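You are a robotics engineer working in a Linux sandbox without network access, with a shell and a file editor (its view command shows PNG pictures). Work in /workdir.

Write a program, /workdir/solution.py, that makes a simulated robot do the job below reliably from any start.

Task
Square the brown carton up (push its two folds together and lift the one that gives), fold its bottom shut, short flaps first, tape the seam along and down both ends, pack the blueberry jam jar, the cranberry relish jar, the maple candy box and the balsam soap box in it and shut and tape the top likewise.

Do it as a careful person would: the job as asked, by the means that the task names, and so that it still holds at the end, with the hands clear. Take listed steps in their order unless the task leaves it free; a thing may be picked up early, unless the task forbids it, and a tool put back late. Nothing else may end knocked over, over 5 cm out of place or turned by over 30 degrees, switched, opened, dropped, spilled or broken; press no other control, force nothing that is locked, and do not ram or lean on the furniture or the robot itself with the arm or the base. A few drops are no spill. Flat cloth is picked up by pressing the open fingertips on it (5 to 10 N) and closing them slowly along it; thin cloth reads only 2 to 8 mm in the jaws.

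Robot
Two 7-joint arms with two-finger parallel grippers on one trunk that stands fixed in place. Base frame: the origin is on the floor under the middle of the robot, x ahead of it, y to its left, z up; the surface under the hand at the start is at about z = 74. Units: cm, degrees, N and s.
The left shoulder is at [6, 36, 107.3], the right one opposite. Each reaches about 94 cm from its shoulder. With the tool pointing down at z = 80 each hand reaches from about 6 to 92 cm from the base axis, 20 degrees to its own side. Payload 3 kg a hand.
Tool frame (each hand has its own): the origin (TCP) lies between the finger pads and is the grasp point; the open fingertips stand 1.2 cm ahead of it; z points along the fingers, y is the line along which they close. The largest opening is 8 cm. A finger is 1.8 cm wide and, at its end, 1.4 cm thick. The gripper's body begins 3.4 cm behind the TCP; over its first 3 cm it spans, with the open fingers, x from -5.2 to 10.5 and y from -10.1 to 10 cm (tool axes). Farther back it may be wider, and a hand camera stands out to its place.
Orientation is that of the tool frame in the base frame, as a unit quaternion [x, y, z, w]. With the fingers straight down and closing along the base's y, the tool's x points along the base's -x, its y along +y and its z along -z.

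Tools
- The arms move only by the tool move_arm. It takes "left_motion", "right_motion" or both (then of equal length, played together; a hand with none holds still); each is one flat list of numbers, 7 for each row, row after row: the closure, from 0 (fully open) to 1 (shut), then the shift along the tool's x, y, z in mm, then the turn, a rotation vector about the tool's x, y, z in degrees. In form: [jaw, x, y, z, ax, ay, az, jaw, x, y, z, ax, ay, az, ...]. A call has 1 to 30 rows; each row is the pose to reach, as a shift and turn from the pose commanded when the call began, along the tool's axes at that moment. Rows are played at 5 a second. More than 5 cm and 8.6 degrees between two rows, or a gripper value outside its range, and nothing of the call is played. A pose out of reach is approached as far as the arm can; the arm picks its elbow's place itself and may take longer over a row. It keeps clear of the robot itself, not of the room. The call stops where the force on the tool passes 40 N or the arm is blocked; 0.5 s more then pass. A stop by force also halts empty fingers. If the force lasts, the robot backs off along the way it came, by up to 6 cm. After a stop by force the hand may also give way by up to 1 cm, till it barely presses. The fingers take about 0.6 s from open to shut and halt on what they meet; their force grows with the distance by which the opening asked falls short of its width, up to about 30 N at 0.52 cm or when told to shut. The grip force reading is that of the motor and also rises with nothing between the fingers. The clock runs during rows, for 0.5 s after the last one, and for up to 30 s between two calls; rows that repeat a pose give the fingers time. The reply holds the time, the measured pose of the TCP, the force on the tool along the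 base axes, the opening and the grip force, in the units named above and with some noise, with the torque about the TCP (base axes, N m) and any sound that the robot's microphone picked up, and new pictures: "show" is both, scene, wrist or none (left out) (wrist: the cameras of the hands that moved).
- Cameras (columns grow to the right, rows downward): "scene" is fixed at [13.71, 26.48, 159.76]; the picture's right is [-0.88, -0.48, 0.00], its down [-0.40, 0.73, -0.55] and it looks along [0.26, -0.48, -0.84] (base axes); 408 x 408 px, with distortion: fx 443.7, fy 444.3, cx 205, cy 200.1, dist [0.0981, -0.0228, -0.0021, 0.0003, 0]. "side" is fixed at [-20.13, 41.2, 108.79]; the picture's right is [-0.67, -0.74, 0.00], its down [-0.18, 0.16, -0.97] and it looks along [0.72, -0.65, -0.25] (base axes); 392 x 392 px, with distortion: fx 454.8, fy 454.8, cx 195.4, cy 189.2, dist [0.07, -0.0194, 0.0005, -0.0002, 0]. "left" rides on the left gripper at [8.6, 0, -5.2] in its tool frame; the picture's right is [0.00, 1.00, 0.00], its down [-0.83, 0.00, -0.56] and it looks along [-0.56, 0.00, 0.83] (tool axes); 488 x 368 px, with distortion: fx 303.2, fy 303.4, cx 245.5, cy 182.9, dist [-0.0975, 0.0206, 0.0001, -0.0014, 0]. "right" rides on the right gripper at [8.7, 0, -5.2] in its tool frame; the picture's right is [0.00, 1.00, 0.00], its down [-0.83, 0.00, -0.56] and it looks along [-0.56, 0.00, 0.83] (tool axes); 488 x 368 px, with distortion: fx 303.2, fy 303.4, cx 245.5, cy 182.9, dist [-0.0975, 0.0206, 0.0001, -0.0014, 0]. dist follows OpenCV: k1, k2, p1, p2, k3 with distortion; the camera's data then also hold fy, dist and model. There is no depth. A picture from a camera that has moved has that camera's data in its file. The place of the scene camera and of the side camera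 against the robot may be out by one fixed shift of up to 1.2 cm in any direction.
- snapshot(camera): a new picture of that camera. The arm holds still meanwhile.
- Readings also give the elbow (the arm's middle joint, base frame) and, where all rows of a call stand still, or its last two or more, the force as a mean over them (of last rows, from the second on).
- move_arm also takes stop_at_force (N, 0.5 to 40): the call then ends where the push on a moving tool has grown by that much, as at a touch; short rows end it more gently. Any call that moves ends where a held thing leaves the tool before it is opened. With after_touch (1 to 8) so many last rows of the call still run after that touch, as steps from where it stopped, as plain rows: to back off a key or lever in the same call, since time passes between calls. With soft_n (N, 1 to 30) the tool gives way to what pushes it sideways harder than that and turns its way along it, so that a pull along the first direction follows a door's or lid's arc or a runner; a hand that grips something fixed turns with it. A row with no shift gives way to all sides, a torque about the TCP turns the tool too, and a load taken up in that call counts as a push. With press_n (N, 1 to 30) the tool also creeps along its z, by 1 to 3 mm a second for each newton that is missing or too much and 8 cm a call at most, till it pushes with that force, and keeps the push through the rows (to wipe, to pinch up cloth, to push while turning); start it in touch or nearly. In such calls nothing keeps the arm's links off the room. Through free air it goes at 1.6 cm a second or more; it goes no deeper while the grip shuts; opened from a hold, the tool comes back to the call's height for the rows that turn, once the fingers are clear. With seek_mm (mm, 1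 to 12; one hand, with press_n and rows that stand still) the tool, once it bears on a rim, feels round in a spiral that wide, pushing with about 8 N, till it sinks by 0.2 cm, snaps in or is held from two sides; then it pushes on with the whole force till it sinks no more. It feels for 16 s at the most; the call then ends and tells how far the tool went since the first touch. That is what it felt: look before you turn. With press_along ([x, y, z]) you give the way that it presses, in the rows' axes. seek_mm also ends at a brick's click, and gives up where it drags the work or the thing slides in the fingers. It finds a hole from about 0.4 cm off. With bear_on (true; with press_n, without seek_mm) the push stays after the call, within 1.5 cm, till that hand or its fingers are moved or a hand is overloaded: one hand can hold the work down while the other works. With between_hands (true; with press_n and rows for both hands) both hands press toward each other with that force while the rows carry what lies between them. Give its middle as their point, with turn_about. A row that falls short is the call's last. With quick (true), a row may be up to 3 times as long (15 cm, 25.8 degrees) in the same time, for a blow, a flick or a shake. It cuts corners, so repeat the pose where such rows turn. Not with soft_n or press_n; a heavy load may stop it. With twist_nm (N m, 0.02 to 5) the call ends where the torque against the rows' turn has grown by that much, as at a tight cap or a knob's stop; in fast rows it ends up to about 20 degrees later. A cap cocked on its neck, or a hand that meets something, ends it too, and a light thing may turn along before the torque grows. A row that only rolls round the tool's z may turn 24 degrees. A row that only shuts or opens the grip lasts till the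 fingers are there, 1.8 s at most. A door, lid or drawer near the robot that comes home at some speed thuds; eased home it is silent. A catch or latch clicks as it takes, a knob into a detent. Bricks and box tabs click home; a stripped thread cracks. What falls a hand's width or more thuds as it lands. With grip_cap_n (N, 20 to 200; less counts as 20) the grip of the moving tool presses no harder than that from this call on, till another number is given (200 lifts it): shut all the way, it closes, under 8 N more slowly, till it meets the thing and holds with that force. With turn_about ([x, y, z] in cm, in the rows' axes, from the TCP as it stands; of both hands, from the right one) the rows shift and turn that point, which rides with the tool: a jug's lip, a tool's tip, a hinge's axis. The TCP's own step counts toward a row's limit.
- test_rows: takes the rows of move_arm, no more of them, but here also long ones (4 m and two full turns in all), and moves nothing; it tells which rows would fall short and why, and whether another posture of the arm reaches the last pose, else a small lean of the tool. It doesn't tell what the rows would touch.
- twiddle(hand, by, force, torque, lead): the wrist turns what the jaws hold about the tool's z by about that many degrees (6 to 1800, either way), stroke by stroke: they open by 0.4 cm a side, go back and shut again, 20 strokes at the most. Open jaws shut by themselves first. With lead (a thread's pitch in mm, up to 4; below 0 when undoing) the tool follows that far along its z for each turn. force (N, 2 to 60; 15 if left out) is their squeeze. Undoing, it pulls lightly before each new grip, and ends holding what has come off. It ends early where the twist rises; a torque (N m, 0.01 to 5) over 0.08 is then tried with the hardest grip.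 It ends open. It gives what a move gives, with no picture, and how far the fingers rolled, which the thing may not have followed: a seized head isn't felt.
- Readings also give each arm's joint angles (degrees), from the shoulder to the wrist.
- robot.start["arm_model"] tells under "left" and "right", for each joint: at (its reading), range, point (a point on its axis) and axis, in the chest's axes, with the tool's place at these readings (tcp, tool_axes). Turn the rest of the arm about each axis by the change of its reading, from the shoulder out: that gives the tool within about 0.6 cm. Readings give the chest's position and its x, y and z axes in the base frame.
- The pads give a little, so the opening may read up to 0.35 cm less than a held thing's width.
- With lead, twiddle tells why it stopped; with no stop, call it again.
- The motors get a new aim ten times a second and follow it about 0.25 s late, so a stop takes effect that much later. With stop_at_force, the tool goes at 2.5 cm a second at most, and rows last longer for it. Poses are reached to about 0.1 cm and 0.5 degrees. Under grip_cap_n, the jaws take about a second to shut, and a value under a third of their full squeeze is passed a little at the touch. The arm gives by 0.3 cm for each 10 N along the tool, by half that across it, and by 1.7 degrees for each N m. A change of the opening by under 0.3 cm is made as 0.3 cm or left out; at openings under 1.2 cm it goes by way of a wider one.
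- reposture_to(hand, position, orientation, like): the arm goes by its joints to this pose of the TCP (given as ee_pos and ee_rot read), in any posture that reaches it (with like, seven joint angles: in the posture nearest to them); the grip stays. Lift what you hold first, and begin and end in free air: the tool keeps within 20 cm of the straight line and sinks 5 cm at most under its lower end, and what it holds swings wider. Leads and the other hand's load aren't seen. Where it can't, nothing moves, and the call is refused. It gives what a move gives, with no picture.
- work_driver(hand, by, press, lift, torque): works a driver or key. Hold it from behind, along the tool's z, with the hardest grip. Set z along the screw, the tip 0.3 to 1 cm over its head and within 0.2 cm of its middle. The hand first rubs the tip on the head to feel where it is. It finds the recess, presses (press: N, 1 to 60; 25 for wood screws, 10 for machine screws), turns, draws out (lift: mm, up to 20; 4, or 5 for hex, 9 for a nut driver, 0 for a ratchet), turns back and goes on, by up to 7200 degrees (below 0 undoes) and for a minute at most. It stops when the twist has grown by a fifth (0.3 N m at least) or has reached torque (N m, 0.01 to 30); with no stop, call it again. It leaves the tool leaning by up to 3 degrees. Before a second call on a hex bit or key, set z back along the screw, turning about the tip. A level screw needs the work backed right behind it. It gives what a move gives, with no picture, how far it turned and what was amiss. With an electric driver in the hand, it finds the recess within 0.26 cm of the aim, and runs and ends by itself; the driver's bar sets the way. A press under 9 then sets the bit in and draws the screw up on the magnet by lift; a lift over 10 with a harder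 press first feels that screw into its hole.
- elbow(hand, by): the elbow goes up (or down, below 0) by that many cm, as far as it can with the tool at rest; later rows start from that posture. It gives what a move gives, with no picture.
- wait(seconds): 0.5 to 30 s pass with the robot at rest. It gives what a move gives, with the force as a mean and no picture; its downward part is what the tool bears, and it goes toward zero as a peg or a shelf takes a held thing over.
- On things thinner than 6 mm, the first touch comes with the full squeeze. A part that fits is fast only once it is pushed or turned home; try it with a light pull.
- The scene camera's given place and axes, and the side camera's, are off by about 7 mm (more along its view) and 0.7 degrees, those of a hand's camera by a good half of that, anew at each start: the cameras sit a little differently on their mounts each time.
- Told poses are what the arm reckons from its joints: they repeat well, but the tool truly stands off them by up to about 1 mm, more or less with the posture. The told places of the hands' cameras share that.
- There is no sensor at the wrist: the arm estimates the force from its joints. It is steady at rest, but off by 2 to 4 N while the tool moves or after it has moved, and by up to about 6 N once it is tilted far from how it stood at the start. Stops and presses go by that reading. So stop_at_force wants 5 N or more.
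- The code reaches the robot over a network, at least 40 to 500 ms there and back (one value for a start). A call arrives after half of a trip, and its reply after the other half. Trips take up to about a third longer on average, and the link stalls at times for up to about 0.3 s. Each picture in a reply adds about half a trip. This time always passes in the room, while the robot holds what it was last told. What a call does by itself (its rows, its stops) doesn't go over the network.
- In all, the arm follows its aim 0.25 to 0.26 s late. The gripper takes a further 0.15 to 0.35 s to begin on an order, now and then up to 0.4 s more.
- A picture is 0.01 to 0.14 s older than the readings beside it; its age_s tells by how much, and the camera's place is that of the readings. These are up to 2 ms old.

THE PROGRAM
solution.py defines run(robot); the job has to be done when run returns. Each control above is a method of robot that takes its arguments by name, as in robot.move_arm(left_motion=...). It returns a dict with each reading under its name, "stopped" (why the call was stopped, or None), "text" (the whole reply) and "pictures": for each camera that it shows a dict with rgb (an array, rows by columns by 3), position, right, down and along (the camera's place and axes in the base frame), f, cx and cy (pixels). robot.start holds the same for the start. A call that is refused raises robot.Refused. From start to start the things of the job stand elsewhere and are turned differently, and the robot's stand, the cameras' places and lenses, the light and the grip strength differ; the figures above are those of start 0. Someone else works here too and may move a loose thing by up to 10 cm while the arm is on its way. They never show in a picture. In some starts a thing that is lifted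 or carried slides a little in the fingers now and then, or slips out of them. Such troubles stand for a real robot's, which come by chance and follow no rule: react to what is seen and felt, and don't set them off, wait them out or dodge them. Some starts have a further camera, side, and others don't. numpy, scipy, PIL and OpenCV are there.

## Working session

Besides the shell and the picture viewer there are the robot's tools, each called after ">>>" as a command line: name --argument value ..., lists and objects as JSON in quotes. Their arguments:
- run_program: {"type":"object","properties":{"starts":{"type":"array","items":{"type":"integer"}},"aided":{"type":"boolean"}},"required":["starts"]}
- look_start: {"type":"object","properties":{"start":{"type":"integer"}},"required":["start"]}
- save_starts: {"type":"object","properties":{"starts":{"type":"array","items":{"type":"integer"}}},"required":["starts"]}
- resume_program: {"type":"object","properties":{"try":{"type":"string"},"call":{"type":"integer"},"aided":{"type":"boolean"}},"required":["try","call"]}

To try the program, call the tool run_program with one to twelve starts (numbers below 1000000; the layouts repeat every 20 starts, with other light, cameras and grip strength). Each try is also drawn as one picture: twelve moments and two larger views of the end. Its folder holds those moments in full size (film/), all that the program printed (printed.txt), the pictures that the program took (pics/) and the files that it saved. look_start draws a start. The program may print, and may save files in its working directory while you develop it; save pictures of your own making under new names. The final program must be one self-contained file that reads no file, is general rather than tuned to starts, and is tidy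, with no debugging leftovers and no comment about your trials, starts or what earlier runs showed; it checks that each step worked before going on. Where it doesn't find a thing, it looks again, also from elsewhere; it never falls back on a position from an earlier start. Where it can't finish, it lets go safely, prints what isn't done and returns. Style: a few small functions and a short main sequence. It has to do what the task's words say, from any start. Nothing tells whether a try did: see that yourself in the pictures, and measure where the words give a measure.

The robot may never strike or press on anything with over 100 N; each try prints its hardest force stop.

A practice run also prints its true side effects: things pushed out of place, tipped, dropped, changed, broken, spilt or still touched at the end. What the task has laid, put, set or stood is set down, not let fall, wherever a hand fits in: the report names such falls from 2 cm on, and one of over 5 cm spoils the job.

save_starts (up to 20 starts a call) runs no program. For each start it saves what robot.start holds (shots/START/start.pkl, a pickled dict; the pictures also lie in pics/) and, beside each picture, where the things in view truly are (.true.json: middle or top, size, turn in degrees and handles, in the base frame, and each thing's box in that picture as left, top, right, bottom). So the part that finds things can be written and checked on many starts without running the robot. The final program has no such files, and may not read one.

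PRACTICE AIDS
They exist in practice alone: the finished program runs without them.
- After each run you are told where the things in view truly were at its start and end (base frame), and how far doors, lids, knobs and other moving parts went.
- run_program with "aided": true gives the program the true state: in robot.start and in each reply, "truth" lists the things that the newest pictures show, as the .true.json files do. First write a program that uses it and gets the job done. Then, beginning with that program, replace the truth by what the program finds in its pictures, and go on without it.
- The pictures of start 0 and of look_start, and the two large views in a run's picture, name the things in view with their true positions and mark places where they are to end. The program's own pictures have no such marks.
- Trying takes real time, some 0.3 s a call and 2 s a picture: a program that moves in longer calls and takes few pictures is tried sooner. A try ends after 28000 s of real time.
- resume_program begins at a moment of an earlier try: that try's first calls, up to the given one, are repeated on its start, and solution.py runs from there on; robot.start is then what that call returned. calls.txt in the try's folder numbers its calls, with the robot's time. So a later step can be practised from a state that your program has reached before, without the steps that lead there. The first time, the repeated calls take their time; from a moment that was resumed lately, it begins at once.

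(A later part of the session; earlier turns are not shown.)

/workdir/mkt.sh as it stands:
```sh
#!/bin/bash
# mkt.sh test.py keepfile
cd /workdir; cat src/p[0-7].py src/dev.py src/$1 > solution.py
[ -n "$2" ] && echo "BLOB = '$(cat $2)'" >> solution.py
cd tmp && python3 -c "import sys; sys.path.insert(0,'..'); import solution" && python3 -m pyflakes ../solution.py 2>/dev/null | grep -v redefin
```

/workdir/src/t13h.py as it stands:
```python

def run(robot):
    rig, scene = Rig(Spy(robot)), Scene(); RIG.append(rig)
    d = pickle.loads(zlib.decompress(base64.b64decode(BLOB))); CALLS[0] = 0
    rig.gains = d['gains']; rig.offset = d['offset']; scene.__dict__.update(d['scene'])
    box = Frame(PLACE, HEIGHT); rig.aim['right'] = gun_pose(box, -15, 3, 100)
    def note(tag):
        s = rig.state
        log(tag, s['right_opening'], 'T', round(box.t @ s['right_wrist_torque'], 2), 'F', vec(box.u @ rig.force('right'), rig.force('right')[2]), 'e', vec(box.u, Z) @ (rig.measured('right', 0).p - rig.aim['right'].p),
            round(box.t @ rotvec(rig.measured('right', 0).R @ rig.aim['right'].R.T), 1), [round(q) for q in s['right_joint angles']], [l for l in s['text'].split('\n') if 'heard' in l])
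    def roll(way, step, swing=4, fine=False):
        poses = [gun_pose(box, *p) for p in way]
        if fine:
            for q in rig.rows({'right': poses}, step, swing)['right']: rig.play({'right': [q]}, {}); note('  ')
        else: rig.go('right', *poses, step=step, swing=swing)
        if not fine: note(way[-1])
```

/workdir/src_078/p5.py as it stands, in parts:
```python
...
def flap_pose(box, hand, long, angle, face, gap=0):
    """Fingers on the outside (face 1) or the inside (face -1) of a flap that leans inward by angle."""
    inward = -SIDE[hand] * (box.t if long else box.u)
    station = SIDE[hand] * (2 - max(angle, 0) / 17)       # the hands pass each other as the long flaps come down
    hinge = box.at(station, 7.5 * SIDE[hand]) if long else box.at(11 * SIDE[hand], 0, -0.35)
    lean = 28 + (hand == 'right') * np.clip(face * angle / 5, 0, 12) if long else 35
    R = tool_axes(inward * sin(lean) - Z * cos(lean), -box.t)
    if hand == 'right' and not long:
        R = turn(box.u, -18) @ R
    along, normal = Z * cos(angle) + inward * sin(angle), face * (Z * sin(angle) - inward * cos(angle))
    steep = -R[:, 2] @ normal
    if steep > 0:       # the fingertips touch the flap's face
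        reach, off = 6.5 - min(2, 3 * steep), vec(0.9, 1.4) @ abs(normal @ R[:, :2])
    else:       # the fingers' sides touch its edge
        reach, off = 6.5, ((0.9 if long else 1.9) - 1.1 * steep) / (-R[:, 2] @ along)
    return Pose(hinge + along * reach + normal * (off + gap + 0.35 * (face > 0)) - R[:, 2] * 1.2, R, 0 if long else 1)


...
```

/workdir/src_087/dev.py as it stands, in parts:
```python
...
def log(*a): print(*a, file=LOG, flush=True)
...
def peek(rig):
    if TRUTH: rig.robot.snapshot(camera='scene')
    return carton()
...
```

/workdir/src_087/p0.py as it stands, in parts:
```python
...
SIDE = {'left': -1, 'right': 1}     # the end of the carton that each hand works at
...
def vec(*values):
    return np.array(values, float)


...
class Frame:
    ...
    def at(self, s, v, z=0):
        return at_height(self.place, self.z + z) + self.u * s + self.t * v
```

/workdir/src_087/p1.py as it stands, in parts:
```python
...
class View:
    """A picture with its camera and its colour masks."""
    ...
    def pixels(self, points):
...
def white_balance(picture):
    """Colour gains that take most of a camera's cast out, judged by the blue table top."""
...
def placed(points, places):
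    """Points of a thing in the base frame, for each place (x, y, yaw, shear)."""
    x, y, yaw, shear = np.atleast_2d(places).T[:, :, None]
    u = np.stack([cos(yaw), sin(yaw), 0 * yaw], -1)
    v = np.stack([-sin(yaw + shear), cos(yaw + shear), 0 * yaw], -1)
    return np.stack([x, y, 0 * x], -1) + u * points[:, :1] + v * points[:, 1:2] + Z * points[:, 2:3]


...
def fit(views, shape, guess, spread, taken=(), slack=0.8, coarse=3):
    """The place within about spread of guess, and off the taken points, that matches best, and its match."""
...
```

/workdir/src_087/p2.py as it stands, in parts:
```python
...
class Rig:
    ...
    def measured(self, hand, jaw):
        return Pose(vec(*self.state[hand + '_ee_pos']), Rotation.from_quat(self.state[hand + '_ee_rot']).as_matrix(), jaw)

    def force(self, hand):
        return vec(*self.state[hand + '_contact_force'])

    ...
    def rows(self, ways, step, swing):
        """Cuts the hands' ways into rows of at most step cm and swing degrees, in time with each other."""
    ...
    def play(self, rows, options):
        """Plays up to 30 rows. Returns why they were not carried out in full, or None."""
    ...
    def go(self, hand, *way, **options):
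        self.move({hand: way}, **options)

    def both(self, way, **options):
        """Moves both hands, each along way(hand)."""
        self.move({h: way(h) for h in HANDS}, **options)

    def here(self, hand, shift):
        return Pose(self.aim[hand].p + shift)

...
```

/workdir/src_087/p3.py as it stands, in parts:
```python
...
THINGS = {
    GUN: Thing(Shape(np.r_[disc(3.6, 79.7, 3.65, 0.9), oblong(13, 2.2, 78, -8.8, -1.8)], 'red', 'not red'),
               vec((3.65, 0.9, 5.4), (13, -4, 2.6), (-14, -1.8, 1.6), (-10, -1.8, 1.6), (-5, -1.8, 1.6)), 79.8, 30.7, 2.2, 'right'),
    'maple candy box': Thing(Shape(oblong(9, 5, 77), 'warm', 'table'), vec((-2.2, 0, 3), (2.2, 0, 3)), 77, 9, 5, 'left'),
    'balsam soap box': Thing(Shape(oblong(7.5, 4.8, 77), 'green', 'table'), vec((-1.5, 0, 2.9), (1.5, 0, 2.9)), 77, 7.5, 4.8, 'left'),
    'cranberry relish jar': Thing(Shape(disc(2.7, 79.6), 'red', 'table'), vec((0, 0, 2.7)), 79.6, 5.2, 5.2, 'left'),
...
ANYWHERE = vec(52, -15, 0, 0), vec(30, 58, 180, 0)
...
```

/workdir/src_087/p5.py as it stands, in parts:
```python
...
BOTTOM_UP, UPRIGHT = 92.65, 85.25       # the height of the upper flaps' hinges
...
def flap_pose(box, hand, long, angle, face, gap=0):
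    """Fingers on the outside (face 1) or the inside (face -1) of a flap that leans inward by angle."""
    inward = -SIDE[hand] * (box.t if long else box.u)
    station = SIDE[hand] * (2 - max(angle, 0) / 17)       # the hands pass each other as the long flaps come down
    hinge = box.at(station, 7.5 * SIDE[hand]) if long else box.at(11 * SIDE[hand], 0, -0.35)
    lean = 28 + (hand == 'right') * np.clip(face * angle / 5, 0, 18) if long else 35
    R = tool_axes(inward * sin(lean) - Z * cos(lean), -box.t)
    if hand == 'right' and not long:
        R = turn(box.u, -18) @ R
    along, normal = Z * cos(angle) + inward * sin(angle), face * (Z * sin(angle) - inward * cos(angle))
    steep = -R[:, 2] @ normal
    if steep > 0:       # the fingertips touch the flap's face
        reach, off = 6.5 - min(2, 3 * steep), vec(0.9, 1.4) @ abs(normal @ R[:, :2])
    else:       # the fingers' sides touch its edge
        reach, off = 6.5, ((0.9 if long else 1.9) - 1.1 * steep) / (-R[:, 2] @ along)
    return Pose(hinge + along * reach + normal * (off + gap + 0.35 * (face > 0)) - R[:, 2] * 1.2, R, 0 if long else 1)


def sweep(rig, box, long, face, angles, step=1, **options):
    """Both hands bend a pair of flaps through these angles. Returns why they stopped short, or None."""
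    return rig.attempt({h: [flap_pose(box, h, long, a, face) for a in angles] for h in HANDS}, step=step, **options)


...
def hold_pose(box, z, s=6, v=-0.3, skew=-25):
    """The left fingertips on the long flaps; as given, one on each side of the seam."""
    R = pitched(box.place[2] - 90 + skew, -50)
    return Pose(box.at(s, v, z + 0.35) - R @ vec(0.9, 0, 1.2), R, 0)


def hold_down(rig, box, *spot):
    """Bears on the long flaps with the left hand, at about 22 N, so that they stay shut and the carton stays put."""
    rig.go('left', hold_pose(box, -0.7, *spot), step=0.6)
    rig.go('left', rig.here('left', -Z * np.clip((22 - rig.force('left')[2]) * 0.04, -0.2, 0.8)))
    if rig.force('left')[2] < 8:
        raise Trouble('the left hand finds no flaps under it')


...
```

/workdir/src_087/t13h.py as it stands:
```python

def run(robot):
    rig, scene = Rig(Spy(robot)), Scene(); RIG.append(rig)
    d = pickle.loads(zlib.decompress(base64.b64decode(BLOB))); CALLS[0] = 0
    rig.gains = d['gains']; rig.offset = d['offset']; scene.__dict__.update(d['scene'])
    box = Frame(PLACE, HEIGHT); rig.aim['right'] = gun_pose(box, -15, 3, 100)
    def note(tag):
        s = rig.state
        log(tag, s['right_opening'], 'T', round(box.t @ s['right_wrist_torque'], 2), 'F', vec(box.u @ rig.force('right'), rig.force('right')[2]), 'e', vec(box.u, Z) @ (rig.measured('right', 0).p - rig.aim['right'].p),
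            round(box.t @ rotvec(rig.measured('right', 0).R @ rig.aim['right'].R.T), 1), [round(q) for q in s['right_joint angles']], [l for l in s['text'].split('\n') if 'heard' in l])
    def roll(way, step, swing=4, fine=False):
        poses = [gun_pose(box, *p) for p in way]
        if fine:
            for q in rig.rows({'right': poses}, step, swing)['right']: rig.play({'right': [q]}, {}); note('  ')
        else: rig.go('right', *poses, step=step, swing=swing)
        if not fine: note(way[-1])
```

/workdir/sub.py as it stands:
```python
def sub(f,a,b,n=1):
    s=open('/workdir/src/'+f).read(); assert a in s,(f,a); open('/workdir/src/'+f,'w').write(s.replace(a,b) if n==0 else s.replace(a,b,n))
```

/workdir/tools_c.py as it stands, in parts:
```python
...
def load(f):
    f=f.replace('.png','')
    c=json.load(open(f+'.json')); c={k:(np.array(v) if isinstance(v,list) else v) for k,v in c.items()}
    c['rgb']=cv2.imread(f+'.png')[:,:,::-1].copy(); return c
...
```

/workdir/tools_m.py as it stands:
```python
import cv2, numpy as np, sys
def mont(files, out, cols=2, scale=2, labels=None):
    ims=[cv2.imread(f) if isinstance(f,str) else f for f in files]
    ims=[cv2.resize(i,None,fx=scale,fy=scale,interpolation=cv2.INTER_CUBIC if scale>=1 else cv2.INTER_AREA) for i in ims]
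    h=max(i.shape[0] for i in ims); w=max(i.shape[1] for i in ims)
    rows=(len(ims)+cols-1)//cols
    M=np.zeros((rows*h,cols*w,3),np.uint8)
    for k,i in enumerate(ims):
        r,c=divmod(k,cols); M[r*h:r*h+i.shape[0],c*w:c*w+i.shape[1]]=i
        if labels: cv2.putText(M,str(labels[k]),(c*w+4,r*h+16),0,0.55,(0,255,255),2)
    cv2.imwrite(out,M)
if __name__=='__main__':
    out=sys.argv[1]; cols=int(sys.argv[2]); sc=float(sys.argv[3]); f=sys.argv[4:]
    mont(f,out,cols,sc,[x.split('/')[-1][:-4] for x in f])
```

```bash
cd /workdir; for f in runs/087*/log.txt runs/081*/log.txt runs/079_start226/log.txt; do echo $f $(grep -m1 "short True" $f | sed 's/.*tilt//') $(grep -A2 -m1 "long True" $f | grep locate | sed 's/.*\] 0/0/'); done; python3 - <<'E'
import pickle,zlib,base64
for r in ('087','081'):
    d=pickle.loads(zlib.decompress(base64.b64decode(open(f'runs/{r}_start319/keep_0.txt').read())))
    print({k:v.round(1) for k,v in d['scene']['places'].items()})
E
ls runs/087_start319/pics | head -20 | grep png; ls runs/087_start226/film; python3 tools_m.py tmp/a.png 3 1 $(ls runs/087_start319/pics/*left.png | head -6); cat src/p1.py
```

```text
runs/087_start120/log.txt 90 ([42.2, -24.8, 92.1], -111.0) 0.66 babo=90 bato=6 bawa=88 frbo=90 frto=4 lebo=94 ribo=94 tilt 90 ([43.1, -25.1, 92.1], -107.0)
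runs/087_start226/log.txt 90 ([47.1, -29.9, 92.1], -117.0) 0.64 babo=50 bato=6 bawa=92 frbo=90 lebo=92 ribo=93 tilt 90 ([51.5, -33.7, 92.1], -94.0)
runs/087_start304/log.txt 90 ([42.3, -25.0, 92.1], -112.0) 0.62 babo=90 bato=4 bawa=88 frbo=90 lebo=96 ribo=92 tilt 90 ([43.1, -25.6, 92.1], -109.0)
runs/087_start319/log.txt
runs/087_start320/log.txt 90 ([42.2, -24.6, 92.1], -110.0) 0.73 babo=90 bato=5 bawa=88 frbo=90 frto=4 lebo=95 ribo=95 tilt 90 ([43.1, -25.3, 92.1], -107.0)
runs/087_start323/log.txt 90 ([42.2, -25.0, 92.1], -111.0) 0.66 babo=90 bato=5 bawa=88 frbo=90 lebo=96 ribo=94 tilt 90 ([43.3, -26.0, 92.1], -107.0)
runs/087_start328/log.txt 90 ([41.7, -24.5, 92.1], -110.0) 0.71 babo=90 bato=6 bawa=88 frbo=90 frto=4 lebo=95 ribo=93 tilt 90 ([42.5, -25.0, 92.1], -104.0)
runs/087_start331/log.txt 90 ([42.1, -24.9, 92.1], -111.0) 0.76 babo=90 bato=7 bawa=88 frbo=90 frto=3 lebo=93 ribo=94 tilt 90 ([42.9, -25.5, 92.1], -106.0)
runs/081_start120/log.txt 90 ([42.1, -24.8, 92.1], -110.0) 0.64 babo=90 bawa=88 frbo=90 lebo=94 ribo=92 tilt 90 ([42.1, -25.2, 92.1], -108.0)
runs/081_start226/log.txt 90 ([47.6, -29.8, 92.1], -115.0) 0.59 babo=90 bato=4 bawa=88 frbo=89 lebo=94 ribo=95 tilt 89 ([47.1, -30.4, 92.1], -110.0)
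runs/081_start304/log.txt 90 ([42.3, -24.9, 92.1], -112.0) 0.6 babo=90 bawa=88 frbo=90 lebo=97 ribo=92 tilt 90 ([42.3, -25.3, 92.1], -109.0)
runs/081_start312/log.txt 90 ([42.5, -24.9, 92.1], -110.0) 0.63 babo=90 bawa=88 frbo=90 lebo=96 ribo=93 tilt 90 ([42.3, -25.3, 92.1], -107.0)
runs/081_start313/log.txt 90 ([42.3, -25.1, 92.1], -112.0) 0.59 babo=90 bawa=88 frbo=90 lebo=95 ribo=92 tilt 90 ([42.1, -25.1, 92.1], -107.0)
runs/081_start314/log.txt 90 ([42.4, -25.0, 92.1], -111.0) 0.65 babo=90 bawa=88 frbo=90 lebo=94 ribo=95 tilt 90 ([42.5, -24.9, 92.1], -107.0)
runs/081_start315/log.txt 90 ([42.4, -25.0, 92.1], -112.0) 0.57 babo=90 bawa=88 frbo=90 lebo=96 ribo=94 tilt 90 ([42.3, -25.1, 92.1], -108.0)
runs/081_start319/log.txt 90 ([42.0, -24.5, 92.1], -108.0) 0.54 babo=90 bawa=88 frbo=90 lebo=97 ribo=94 tilt 90 ([41.8, -25.1, 92.1], -105.0)
runs/079_start226/log.txt 90 ([47.0, -29.9, 92.1], -118.0) 0.56 babo=90 bato=4 bawa=88 frbo=87 lebo=94 ribo=92 tilt 88 ([46.1, -30.5, 92.2], -113.0)
{'tape gun': array([ 52.6, -60.5,   2.1,   0. ]), 'maple candy box': array([ 42.4,  -2. , -10.1,   0. ]), 'balsam soap box': array([43.2,  7.7, 25.1,  0. ]), 'cranberry relish jar': array([57.7,  5.2, 38. ,  0. ]), 'blueberry jam jar': array([66.3,  4.8, 74.2,  0. ])}
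{'tape gun': array([ 52.6, -60.5,   2.2,   0. ]), 'maple candy box': array([ 42.3,  -1.9, -10.3,   0. ]), 'balsam soap box': array([43.1,  7.8, 24.9,  0. ]), 'cranberry relish jar': array([  57.7,    5.2, -161.9,    0. ]), 'blueberry jam jar': array([66.5,  4.8,  1.2,  0. ])}
000_left.png
000_right.png
000_scene.png
000_side.png
006_left.png
007_right.png
009_left.png
010_right.png
013_left.png
015_right.png
00_0s.png
01_21s.png
02_40s.png
03_64s.png
04_84s.png
05_112s.png
06_134s.png
07_163s.png
08_193s.png
09_256s.png
10_283s.png
11_331s.png

# ---------------------------------------------------------------- vision

class View:
    """A picture with its camera and its colour masks."""

    def __init__(self, picture, gains, offset):
        self.axes = np.column_stack([picture[k] for k in ('right', 'down', 'along')])
        self.eye = vec(*picture['position']) + self.axes @ offset
        self.focal = vec(picture['f'], picture['fy'])
        self.middle = vec(picture['cx'], picture['cy'])
        self.dist = vec(*picture['dist'])
        rgb = cv2.GaussianBlur((picture['rgb'] * gains / 255).astype(np.float32), (0, 0), 0.8)
        hue, sat, light = cv2.split(cv2.cvtColor(rgb, cv2.COLOR_RGB2HSV))
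        hue, self.sat, self.light = (hue + 60) % 360 - 60, sat, light
        self.tint = rgb / (rgb.sum(-1, keepdims=True) + 0.01)
        masks = {'warm': (hue > 11) & (hue < 80) & (sat > 0.05),
                 'red': (hue > -35) & (hue < 14) & (sat > np.where(light > 0.9, 0.13, 0.22)) & (sat * light > 0.04),
                 'green': (hue > 65) & (hue < 182) & (sat > 0.1)}
        masks = {k: cv2.morphologyEx(m.astype(np.float32), cv2.MORPH_CLOSE, np.ones((5, 5)))
                 for k, m in masks.items()}
        masks['table'] = ((hue > 178) & (hue < 280) & (sat > 0.06) & (light > 0.12)).astype(np.float32)
        masks.update({'not ' + k: 1 - m for k, m in masks.items()})
        rows, columns = np.indices(hue.shape)
        fingers = (rows - self.middle[1] > 0.2 * self.focal[1]) & (abs(columns - self.middle[0]) > 0.3 * self.focal[0])
        masks['bare'] = masks['table'] * ~fingers
        self.masks = {k: cv2.GaussianBlur(m, (0, 0), 1.5) for k, m in masks.items()}

    def pixels(self, points):
        local = (points - self.eye) @ self.axes
        flat = np.clip(local[..., :2] / np.maximum(local[..., 2:], 1e-3), -1.5, 1.5)
        x, y = flat[..., 0], flat[..., 1]
        k1, k2, p1, p2, k3 = self.dist
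        r = x * x + y * y
        gain = 1 + r * (k1 + r * (k2 + r * k3))
        bent = np.stack([x * gain + 2 * p1 * x * y + p2 * (r + 2 * x * x),
                         y * gain + 2 * p2 * x * y + p1 * (r + 2 * y * y)], -1)
        return (bent * self.focal + self.middle).astype(np.float32)

    def sample(self, image, points):
        """The image's values at a table of points in space; 0 outside the picture."""
        return cv2.remap(image, self.pixels(points), None, cv2.INTER_LINEAR)


def white_balance(picture):
    """Colour gains that take most of a camera's cast out, judged by the blue table top."""
    rgb = cv2.blur(picture['rgb'], (5, 5)).reshape(-1, 3) + 1.0
    rgb = rgb[rgb.max(1) > 60]
    blue = rgb[:, 2] / rgb[:, 0]
    table = np.median(rgb[blue > np.quantile(blue, 0.7)], 0)
    return (vec(0.8, 1, 1.22) * table[1] / table) ** 0.6


# An outline has rows of x, y, z and the outward normal's x, y, in the thing's own frame.
Shape = namedtuple('Shape', 'outline colour around')


def disc(radius, z, x=0, y=0):
    return np.array([(x + radius * cos(a), y + radius * sin(a), z, cos(a), sin(a)) for a in range(0, 360, 15)])


def oblong(length, width, z, x=0, y=0):
    ends = [(x + s * length / 2, y + k * width, z, s, 0) for s in (-1, 1) for k in np.linspace(-0.4, 0.4, 7)]
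    sides = [(x + k * length, y + s * width / 2, z, 0, s) for s in (-1, 1) for k in np.linspace(-0.44, 0.44, 9)]
    return np.array(ends + sides)


def placed(points, places):
    """Points of a thing in the base frame, for each place (x, y, yaw, shear)."""
    x, y, yaw, shear = np.atleast_2d(places).T[:, :, None]
    u = np.stack([cos(yaw), sin(yaw), 0 * yaw], -1)
    v = np.stack([-sin(yaw + shear), cos(yaw + shear), 0 * yaw], -1)
    return np.stack([x, y, 0 * x], -1) + u * points[:, :1] + v * points[:, 1:2] + Z * points[:, 2:3]


def match(views, shape, places, margin=0.5):
    """For each place, the share of the outline that has the thing's colour inside and its surroundings' outside."""
    points, step = shape.outline[:, :3], np.c_[shape.outline[:, 3:], np.zeros(len(shape.outline))] * margin
    inside, outside = placed(points - step, places), placed(points + step, places)
    seen = [v.sample(v.masks[shape.colour], inside) * v.sample(v.masks[shape.around], outside) for v in views]
    return np.max(seen, 0).mean(1)


def fit(views, shape, guess, spread, taken=(), slack=0.8, coarse=3):
    """The place within about spread of guess, and off the taken points, that matches best, and its match."""
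    random = np.random.default_rng(0)
    size = np.abs(shape.outline[:, :2]).max()
    places = guess + random.uniform(-1, 1, (12000, 4)) * spread
    for margin in np.geomspace(min(size / 2, coarse), slack / 2, 10):
        score = match(views, shape, places, margin)
        for point in taken:
            score[np.hypot(*(places[:, :2] - point[:2]).T) < 4.5] = 0
        best = places[np.argsort(-score)[:40]]
        scatter = np.minimum(spread, vec(1, 1, 60 / size, 60 / size) * margin)
        places = best.repeat(25, 0) + random.normal(size=(1000, 4)) * scatter * random.random((1000, 1)) ** 2
    return best[0], match(views, shape, best[0], slack)[0]
```

View /workdir/tmp/a.png

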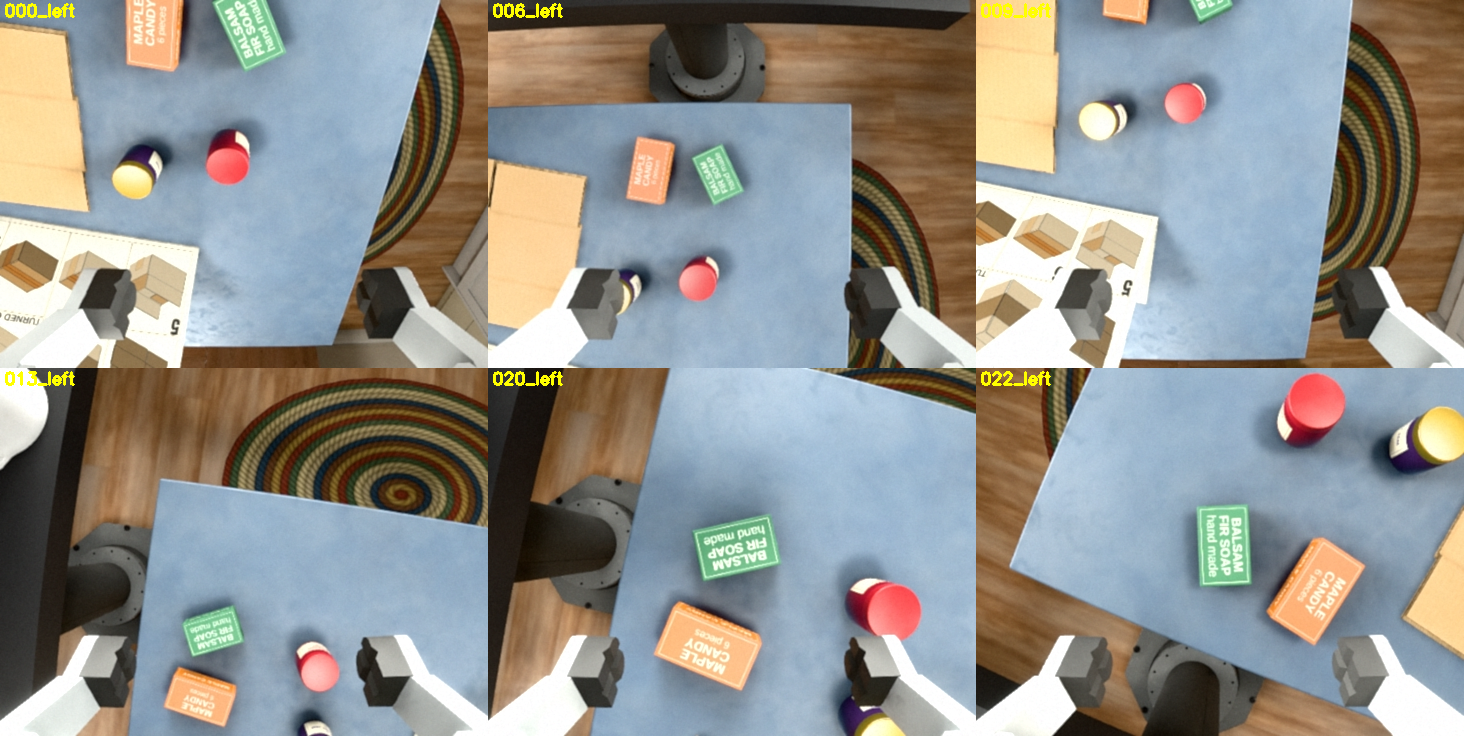

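```bash
cd /workdir/tmp; cat ov.py; cat > j1.py <<'E'
from ov import *
run='/workdir/runs/087_start319/pics/'
g=white_balance(load(run+'006_left')); print(g); out=[]
for n in ('006','009','013'):
    c=load(run+n+'_left'); v=View(c,g,np.zeros(3)); sh=THINGS['blueberry jam jar'].shape
    p,s=fit([v],sh,*ANYWHERE,[vec(42.4,-2,0),vec(40,-1.6,0),vec(44.6,-2.4,0)],slack=1.2); print(n,p,s,fit([v],sh,vec(60,-6.7,0,0),vec(2,2,0,0),slack=1.2))
    im=np.ascontiguousarray((np.dstack([v.masks['table'],v.masks['warm'],v.masks['warm']])*200).astype(np.uint8))
    for q in v.pixels(placed(sh.outline,p))[0]: cv2.circle(im,(int(q[0]),int(q[1])),1,(0,0,255),-1)
    out.append(im)
cv2.imwrite('a.png',np.hstack(out))
E
python3 j1.py
```

```text
import sys; sys.path.insert(0,'/workdir')
import os; os.chdir('/workdir/tmp')
from solution import *
from tools_c import load
def getview(run,n,hand='right'):
    d=pickle.loads(zlib.decompress(base64.b64decode(open(f'/workdir/runs/{run}/keep_0.txt').read())))
    c=load(f'/workdir/runs/{run}/pics/{n}_{hand}'); return View(c,d['gains'][hand],d['offset'][hand]),c
def draw(v,c,shape,place,k=2):
    im=cv2.resize(c['rgb'][:,:,::-1].copy(),None,fx=k,fy=k)
    m=cv2.resize(v.masks[shape.colour],None,fx=k,fy=k)>0.5
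    im[m^ndimage.binary_erosion(m)]=(255,0,255)
    for p in v.pixels(placed(shape.outline[:,:3],place))[0]: cv2.circle(im,(int(p[0]*k+k/2),int(p[1]*k+k/2)),2,(0,255,0),-1)
    return im
if __name__=='__main__':
    out=[]
    for run,n,g in (('050_start71',327,vec(43.9,-20.5,-107,0)),('050_start64',310,vec(43,-23.3,-105,0))):
        v,c=getview(run,n); p,s=fit([v],SPREAD,g,vec(12,12,30,0)); print(p,s); out.append(draw(v,c,SPREAD,p))
    cv2.imwrite('/workdir/tmp/a.png',np.hstack(out))
[0.96 1.   1.05]
006 [ 45.12 -12.53 -33.33   0.  ] 0.53588825 (array([59.48, -6.14,  0.  ,  0.  ]), np.float32(0.31535769))
009 [ 64.69 -15.72 193.65   0.  ] 0.5340746 (array([59.82, -6.55,  0.  ,  0.  ]), np.float32(0.047269896))
013 [66.33  4.75 74.17  0.  ] 0.67204314 (array([58.42, -3.48,  0.  ,  0.  ]), np.float32(0.03210188))
```

View /workdir/tmp/a.png

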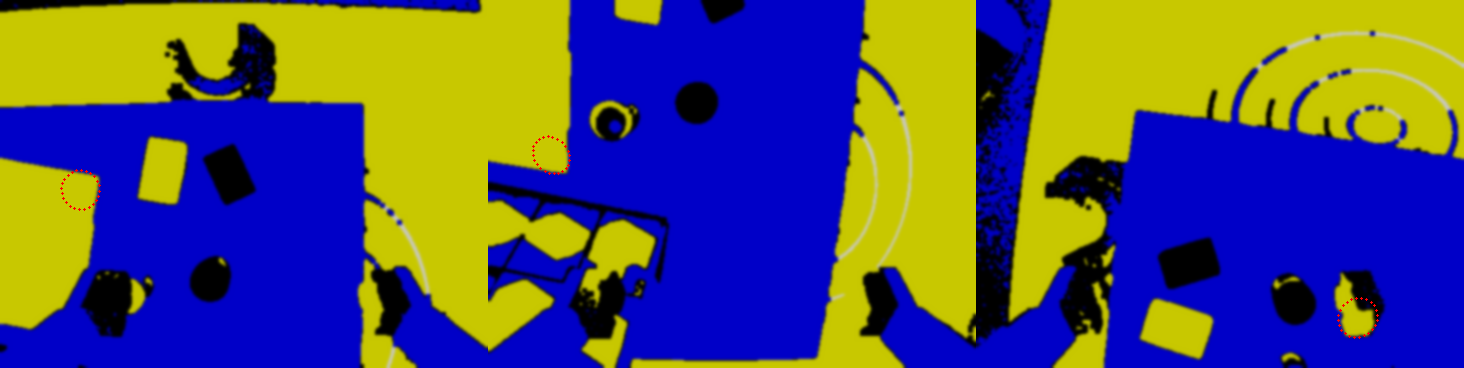

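```bash
cd /workdir; sed -n 116,129p runs/087_start226/calls.txt; grep "lim " runs/087_start226/log.txt; python3 tools_m.py tmp/a.png 3 1.2 runs/087_start226/film/09* runs/087_start226/film/10* $(ls runs/087_start226/pics/*right.png | tail -5|head -3); for f in runs/0[78]*/log.txt; do grep -B1 "KEEP 1" $f | grep locate | sed 's/.*\] 0/0/' | cut -c1-5; done | sort | tr '\n' ' '
```

```text
116 267.4 s reposture_to
117 267.6 s snapshot
118 272.4 s move_arm
119 275.3 s move_arm
120 277.5 s move_arm
121 280.7 s move_arm
122 283.3 s move_arm
123 284.1 s move_arm
124 284.9 s move_arm
125 286.3 s move_arm
126 286.4 s snapshot
127 287.6 s move_arm
128 287.7 s snapshot
129 290.4 s reposture_to
#106  #73 l #85 l 0.44  0.69  0.72  0.72  0.72  0.72  0.72  0.74  0.74  0.79  0.79  0.79  0.79  0.8 b 0.8 b 0.81  0.83  0.84  0.85  0.86  0.86  0.87  0.9 b 0.94  0.96  0.97  0.98  0.98  0.99  
```

View /workdir/tmp/a.png

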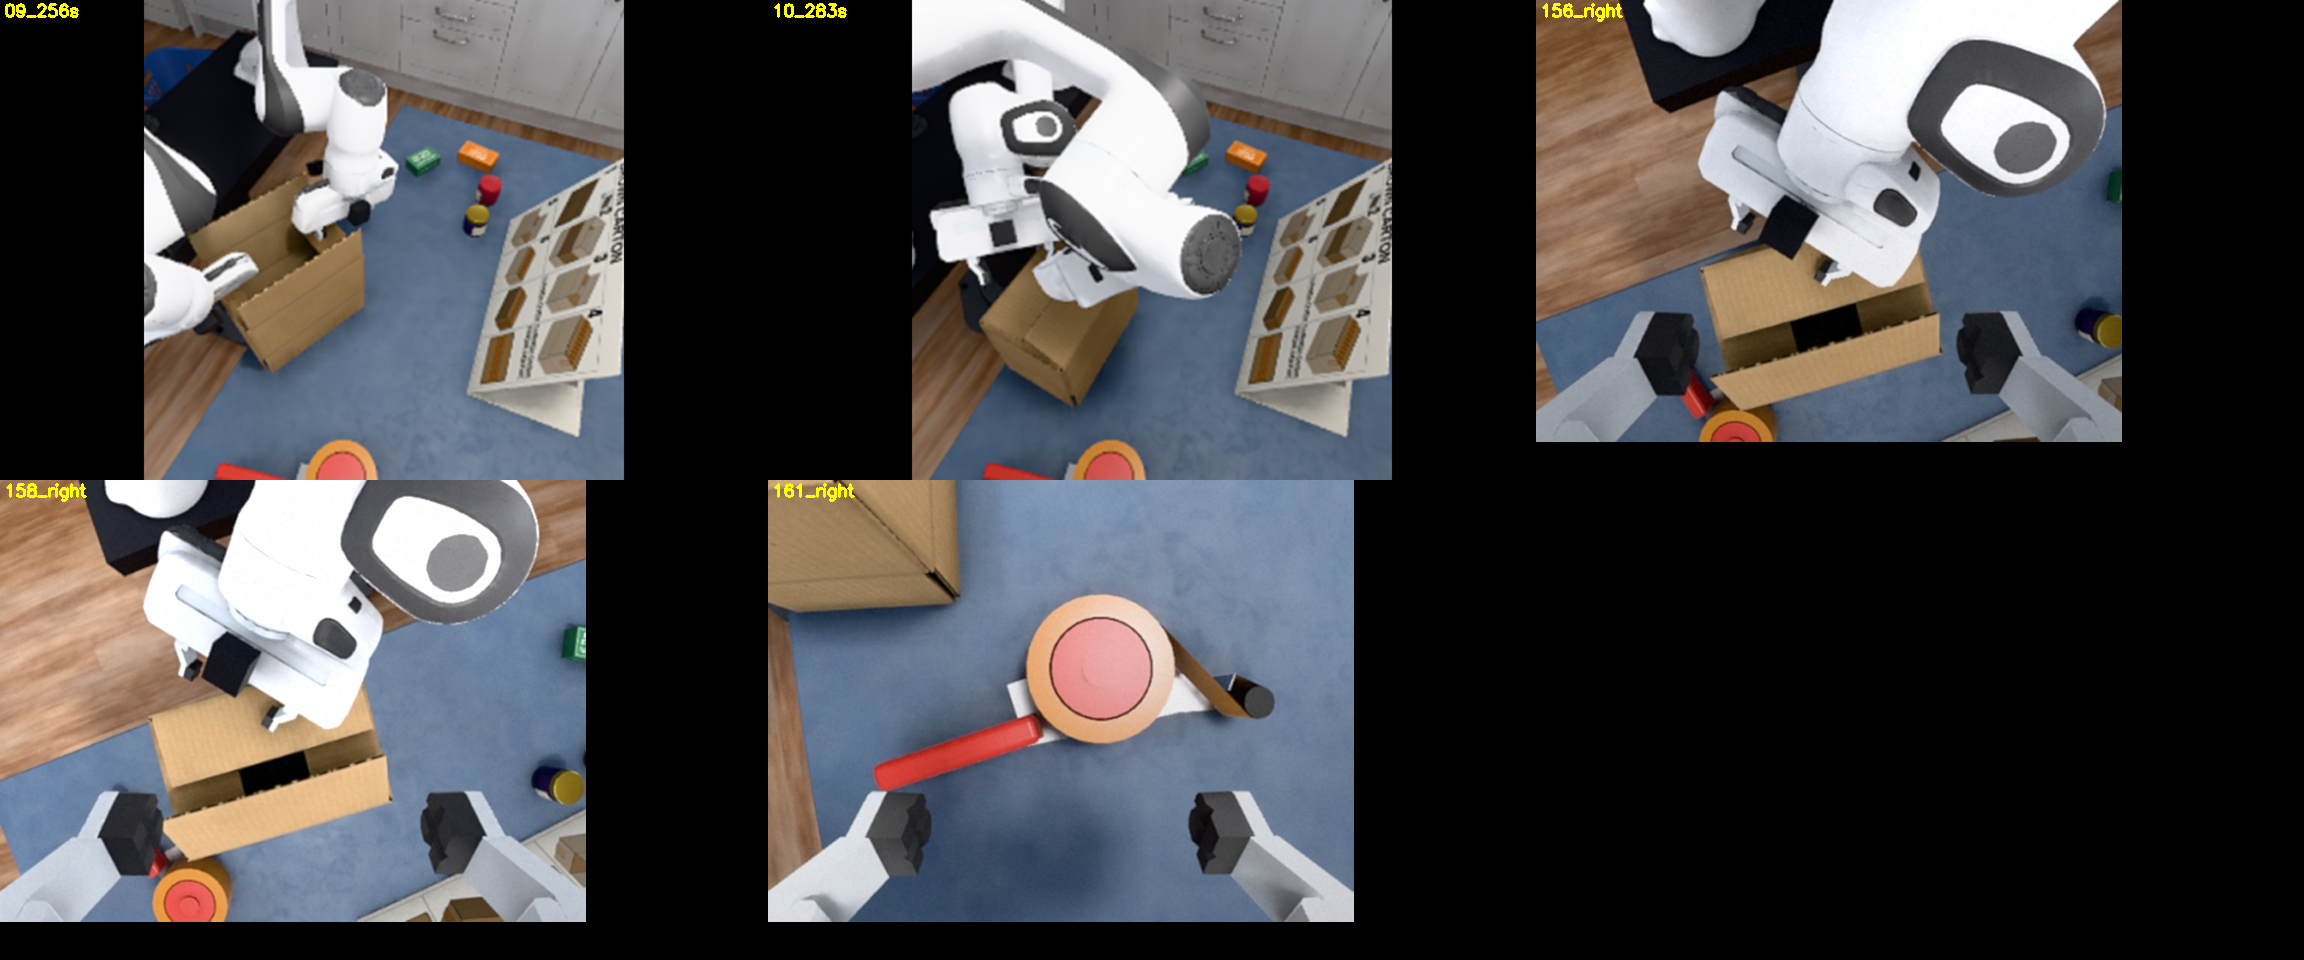

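```bash
cd /workdir; cp src/t13h.py src/t18.py; cat >> src/t18.py <<'E'
    rig.aim['right'] = rig.measured('right', 0); start = 0
    def show(tag):
        log(tag, peek(rig), 'L', vec(box.u, box.t, Z) @ rig.force('left'), 'R', vec(box.u, box.t, Z) @ rig.force('right'))
    def beside(hand, out, up):
        pose = flap_pose(box, hand, True, start, 1, 1.2)
        return pose._replace(p=pose.p + (box.t * SIDE[hand] * out + Z * up) * (start < 0))
    rig.both(lambda h: [beside(h, 0, 0)._replace(p=box.at(13 * SIDE[h], 13 * SIDE[h], 11.5)), beside(h, 2.5, 5), beside(h, 2.5, 0), beside(h, 0, 0)])
    sweep(rig, box, True, 1, range(start, 41, 10), step=0.8, stop_at_force=15); show('40')
    sweep(rig, box, True, 1, (50, 60, 70, 80)); show('80')
    sweep(rig, box, True, 1, (88,)); show('88')
    sweep(rig, box, True, 1, (96,)); show('96')
    rig.go('left', rig.here('left', Z * 3), hold_pose(box, 2.5, v=-1), step=1, swing=6); show('left up')
    rig.go('left', hold_pose(box, -0.4), step=1, swing=6); show('left down')
    rig.go('right', rig.here('right', Z * 2 + box.t * 3), rig.here('right', Z * 12 + box.t * 6), step=1.5); show('right off')
    hold_down(rig, box); show('held')
PLACE, HEIGHT = vec(46.95, -29.97, -117.4, 1.83), BOTTOM_UP
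E
./mkt.sh t18.py runs/087_start226/keep_3.txt
```

```text
(no output)
```

>>> resume_program --try "087_start226" --call 117 --aided true

```text
start 226: the program ran to its end; ended at 288 s after 18 calls; force stops 0; side effects: gift carton front bottom is still touched; picture: runs/088_start226/film.png
truly, at the start (base frame, cm): brown carton middle [61.3, -20.5, 74.2], turned -106.0 degrees; blueberry jam jar middle [73.5, 4.1, 76.8], turned 84.0 degrees; brown carton inside top [56.5, -19.1, 81.8], turned -106.0 degrees; cranberry relish jar middle [73.7, 13.9, 76.8], turned -109.0 degrees; maple candy box middle [60.0, 3.6, 75.5], turned 170.0 degrees; balsam soap box middle [55.7, 18.0, 75.5], turned 60.0 degrees; brown carton back bottom flap middle [48.2, -32.4, 75.1], turned to 0.0 degrees (shut 90.0, open 0.0); brown carton front bottom flap middle [52.3, -17.9, 74.2], turned to 0.0 degrees (shut 90.0, open 0.0); brown carton back wall middle [57.2, -34.9, 75.1], turned to 178.0 degrees (shut 90.0, open 0.0); brown carton left bottom flap middle [53.6, -14.7, 74.8], turned to 0.0 degrees (shut 90.0, open 0.0); brown carton right bottom flap middle [47.6, -35.8, 74.4], turned to -0.0 degrees (shut 90.0, open 0.0); brown carton left wall middle [62.3, -17.1, 74.8], turned to 2.0 degrees (shut 90.0, open 0.0); brown carton back top flap middle [66.3, -37.5, 75.1], turned to 0.0 degrees (shut 90.0, open 0.0); brown carton front top flap middle [70.3, -23.0, 74.2], turned to 0.0 degrees (shut 90.0, open 0.0); brown carton left top flap middle [70.9, -19.5, 74.8], turned to 0.0 degrees (shut 90.0, open 0.0); red tape gun middle [65.4, -55.4, 76.9], turned 10.0 degrees
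truly, at the end (base frame, cm): brown carton middle [43.7, -32.9, 87.1], turned -96.0 degrees; blueberry jam jar middle [73.5, 4.1, 76.8], turned 84.0 degrees; brown carton inside top [51.4, -33.7, 92.1], turned -96.0 degrees; cranberry relish jar middle [73.7, 13.9, 76.8], turned -109.0 degrees; maple candy box middle [68.0, 25.1, 75.5], turned 170.0 degrees; balsam soap box middle [55.7, 18.0, 75.5], turned 60.0 degrees; brown carton front bottom flap middle [47.5, -33.3, 92.7], turned to 90.4 degrees (shut 90.0, open 0.0); brown carton right bottom flap middle [50.7, -41.2, 92.1], turned to 93.0 degrees (shut 90.0, open 0.0); brown carton back bottom flap middle [56.0, -34.6, 95.1], turned to 51.2 degrees (shut 90.0, open 0.0); brown carton left bottom flap middle [52.0, -26.6, 92.2], turned to 91.9 degrees (shut 90.0, open 0.0); brown carton right wall middle [50.2, -45.0, 87.1], turned to 88.4 degrees (shut 90.0, open 0.0); brown carton left wall middle [52.5, -22.8, 87.1], turned to 88.4 degrees (shut 90.0, open 0.0); brown carton front top flap middle [43.7, -32.9, 77.8], turned to -0.7 degrees (shut 90.0, open 0.0); brown carton back wall middle [59.0, -34.9, 87.1], turned to 91.6 degrees (shut 90.0, open 0.0); brown carton right top flap middle [50.2, -45.0, 78.2], turned to -0.0 degrees (shut 90.0, open 0.0); brown carton left top flap middle [52.5, -22.8, 78.2], turned to 0.0 degrees (shut 90.0, open 0.0)
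truly, parts that move: brown carton back bottom flap turns from 90 (shut) to 0 (open) degrees: 0 at the start, 0 to 90.4 on the way, 51.2 at the end; brown carton front bottom flap turns from 90 (shut) to 0 (open) degrees: 0 at the start, 0 to 90.4 on the way, 90.4 at the end; brown carton back wall turns from 90 (shut) to 0 (open) degrees: 178 at the start, 45 to 178 on the way, 91.6 at the end; brown carton left bottom flap turns from 90 (shut) to 0 (open) degrees: 0 at the start, -0.4 to 151.1 on the way, 91.9 at the end; brown carton right bottom flap turns from 90 (shut) to 0 (open) degrees: -0 at the start, -0.4 to 153 on the way, 93 at the end; brown carton left wall turns from 90 (shut) to 0 (open) degrees: 2 at the start, 2 to 135 on the way, 88.4 at the end; brown carton back top flap turns from 90 (shut) to 0 (open) degrees: 0 at the start, 0 to 7 on the way, 6.3 at the end; brown carton front top flap turns from 90 (shut) to 0 (open) degrees: 0 at the start, -0.7 to 1.9 on the way, -0.7 at the end
```

```bash
cd /workdir; cat runs/088_start226/log.txt
```

```text
40 babo=40 bawa=88 frbo=38 lebo=92 ribo=93 tilt 90 ([47.1, -30.1, 92.1], -117.0) L [-3.65 -7.08  4.4 ] R [3.64 7.97 1.7 ]
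80 babo=76 bawa=88 frbo=73 lebo=92 ribo=93 tilt 90 ([47.1, -30.1, 92.1], -115.0) L [-5.82 -2.46  6.6 ] R [4.99 4.05 6.5 ]
88 babo=82 bawa=88 frbo=82 lebo=92 ribo=93 tilt 90 ([47.0, -30.1, 92.1], -114.0) L [-4.74 -2.8   9.  ] R [5.44 4.06 4.8 ]
96 babo=90 bato=3 bawa=88 frbo=88 lebo=92 ribo=93 tilt 90 ([47.0, -30.2, 92.1], -114.0) L [-5.12 -1.64  8.3 ] R [1.1  1.58 6.6 ]
left up babo=90 bato=7 bawa=88 frbo=60 lebo=92 ribo=93 tilt 90 ([50.6, -33.4, 92.1], -96.0) L [-0.86 -2.25  2.5 ] R [0.69 1.49 3.7 ]
left down babo=90 bato=6 bawa=88 frbo=67 lebo=92 ribo=93 tilt 90 ([50.5, -33.5, 92.1], -96.0) L [ -2.64 -12.07  33.5 ] R [-3.18  9.39 -6.6 ]
right off babo=51 bato=6 bawa=92 frbo=90 lebo=92 ribo=93 tilt 90 ([51.4, -33.7, 92.1], -96.0) L [ 0.68 -0.44  7.  ] R [ 1.05  1.67 -1.4 ]
#17 hold [ 0.  0. 17.]
held babo=51 bato=6 bawa=92 frbo=90 lebo=92 ribo=93 tilt 90 ([51.4, -33.7, 92.1], -96.0) L [ 0.  0. 17.] R [ 0.65  1.35 -1.5 ]
```

```bash
cd /workdir
python3 - <<'E'
from sub import sub
sub('p5.py',"np.clip(face * angle / 5, 0, 18)","np.clip(face * angle / 5, 0, 12)")
sub('t18.py',"    rig.go('left', rig.here('left', Z * 3), hold_pose(box, 2.5, v=-1), step=1, swing=6); show('left up')","    rig.go('left', rig.here('left', Z * 3), step=1); show('left up'); rig.go('left', hold_pose(box, 2.5, v=-1), step=1, swing=6); show('left over')")
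sub('t18.py',"hold_pose(box, -0.4), step","hold_pose(box, -0.4, v=-0.8), step")
sub('t18.py',"    rig.go('right', rig.here('right', Z * 2 + box.t * 3), rig.here('right', Z * 12 + box.t * 6), step=1.5); show('right off')",
"""    for q in rig.rows({'right': [rig.here('right', Z * up + box.t * out) for up, out in ((0.6, 0.2), (2, 3))]}, 1, 8)['right']: rig.play({'right': [q]}, {}); show('  r')
    rig.go('right', rig.here('right', Z * 10 + box.t * 3), step=1.5); show('right off')""")
E
./mkt.sh t18.py runs/087_start226/keep_3.txt
```

```text
(no output)
```

>>> resume_program --try "087_start226" --call 117 --aided true

```text
start 226: the program ran to its end; ended at 293 s after 30 calls; force stops 0; side effects: gift carton back bottom is still touched; gift carton front bottom is still touched; picture: runs/089_start226/film.png
truly, at the start (base frame, cm): brown carton middle [61.3, -20.5, 74.2], turned -106.0 degrees; blueberry jam jar middle [73.5, 4.1, 76.8], turned 84.0 degrees; brown carton inside top [56.5, -19.1, 81.8], turned -106.0 degrees; cranberry relish jar middle [73.7, 13.9, 76.8], turned -109.0 degrees; maple candy box middle [60.0, 3.6, 75.5], turned 170.0 degrees; balsam soap box middle [55.7, 18.0, 75.5], turned 60.0 degrees; brown carton back bottom flap middle [48.2, -32.4, 75.1], turned to 0.0 degrees (shut 90.0, open 0.0); brown carton front bottom flap middle [52.3, -17.9, 74.2], turned to 0.0 degrees (shut 90.0, open 0.0); brown carton back wall middle [57.2, -34.9, 75.1], turned to 178.0 degrees (shut 90.0, open 0.0); brown carton left bottom flap middle [53.6, -14.7, 74.8], turned to 0.0 degrees (shut 90.0, open 0.0); brown carton right bottom flap middle [47.6, -35.8, 74.4], turned to -0.0 degrees (shut 90.0, open 0.0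); brown carton left wall middle [62.3, -17.1, 74.8], turned to 2.0 degrees (shut 90.0, open 0.0); brown carton back top flap middle [66.3, -37.5, 75.1], turned to 0.0 degrees (shut 90.0, open 0.0); brown carton front top flap middle [70.3, -23.0, 74.2], turned to 0.0 degrees (shut 90.0, open 0.0); brown carton left top flap middle [70.9, -19.5, 74.8], turned to 0.0 degrees (shut 90.0, open 0.0); red tape gun middle [65.4, -55.4, 76.9], turned 10.0 degrees
truly, at the end (base frame, cm): brown carton middle [39.9, -27.2, 87.1], turned -114.0 degrees; blueberry jam jar middle [73.5, 4.1, 76.8], turned 84.0 degrees; brown carton inside top [46.8, -30.4, 92.1], turned -114.0 degrees; cranberry relish jar middle [73.7, 13.9, 76.8], turned -109.0 degrees; maple candy box middle [68.0, 25.1, 75.5], turned 170.0 degrees; balsam soap box middle [55.7, 18.0, 75.5], turned 60.0 degrees; brown carton right bottom flap middle [43.8, -36.8, 92.1], turned to 93.0 degrees (shut 90.0, open 0.0); brown carton front bottom flap middle [43.3, -28.8, 92.7], turned to 89.3 degrees (shut 90.0, open 0.0); brown carton back bottom flap middle [50.6, -31.4, 92.8], turned to 90.4 degrees (shut 90.0, open 0.0); brown carton right wall middle [42.5, -40.3, 87.0], turned to 92.2 degrees (shut 90.0, open 0.0); brown carton back wall middle [54.2, -32.9, 87.3], turned to 87.8 degrees (shut 90.0, open 0.0); brown carton left bottom flap middle [50.1, -23.4, 92.3], turned to 91.7 degrees (shut 90.0, open 0.0); brown carton right top flap middle [42.6, -40.2, 78.0], turned to -0.0 degrees (shut 90.0, open 0.0); brown carton left wall middle [51.6, -19.9, 87.3], turned to 92.2 degrees (shut 90.0, open 0.0); brown carton front top flap middle [40.1, -27.2, 77.7], turned to 1.0 degrees (shut 90.0, open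 0.0); brown carton back top flap middle [54.1, -32.8, 77.9], turned to 3.0 degrees (shut 90.0, open 0.0)
truly, parts that move: brown carton back bottom flap turns from 90 (shut) to 0 (open) degrees: 0 at the start, 0 to 90.4 on the way, 90.4 at the end; brown carton front bottom flap turns from 90 (shut) to 0 (open) degrees: 0 at the start, 0 to 89.4 on the way, 89.3 at the end; brown carton back wall turns from 90 (shut) to 0 (open) degrees: 178 at the start, 87.6 to 178 on the way, 87.8 at the end; brown carton left bottom flap turns from 90 (shut) to 0 (open) degrees: 0 at the start, 0 to 91.9 on the way, 91.7 at the end; brown carton right bottom flap turns from 90 (shut) to 0 (open) degrees: -0 at the start, -0 to 93.1 on the way, 93 at the end; brown carton left wall turns from 90 (shut) to 0 (open) degrees: 2 at the start, 2 to 92.4 on the way, 92.2 at the end; brown carton back top flap turns from 90 (shut) to 0 (open) degrees: 0 at the start, 0 to 3 on the way, 3 at the end; brown carton front top flap turns from 90 (shut) to 0 (open) degrees: 0 at the start, 0 to 1.6 on the way, 1 at the end
```

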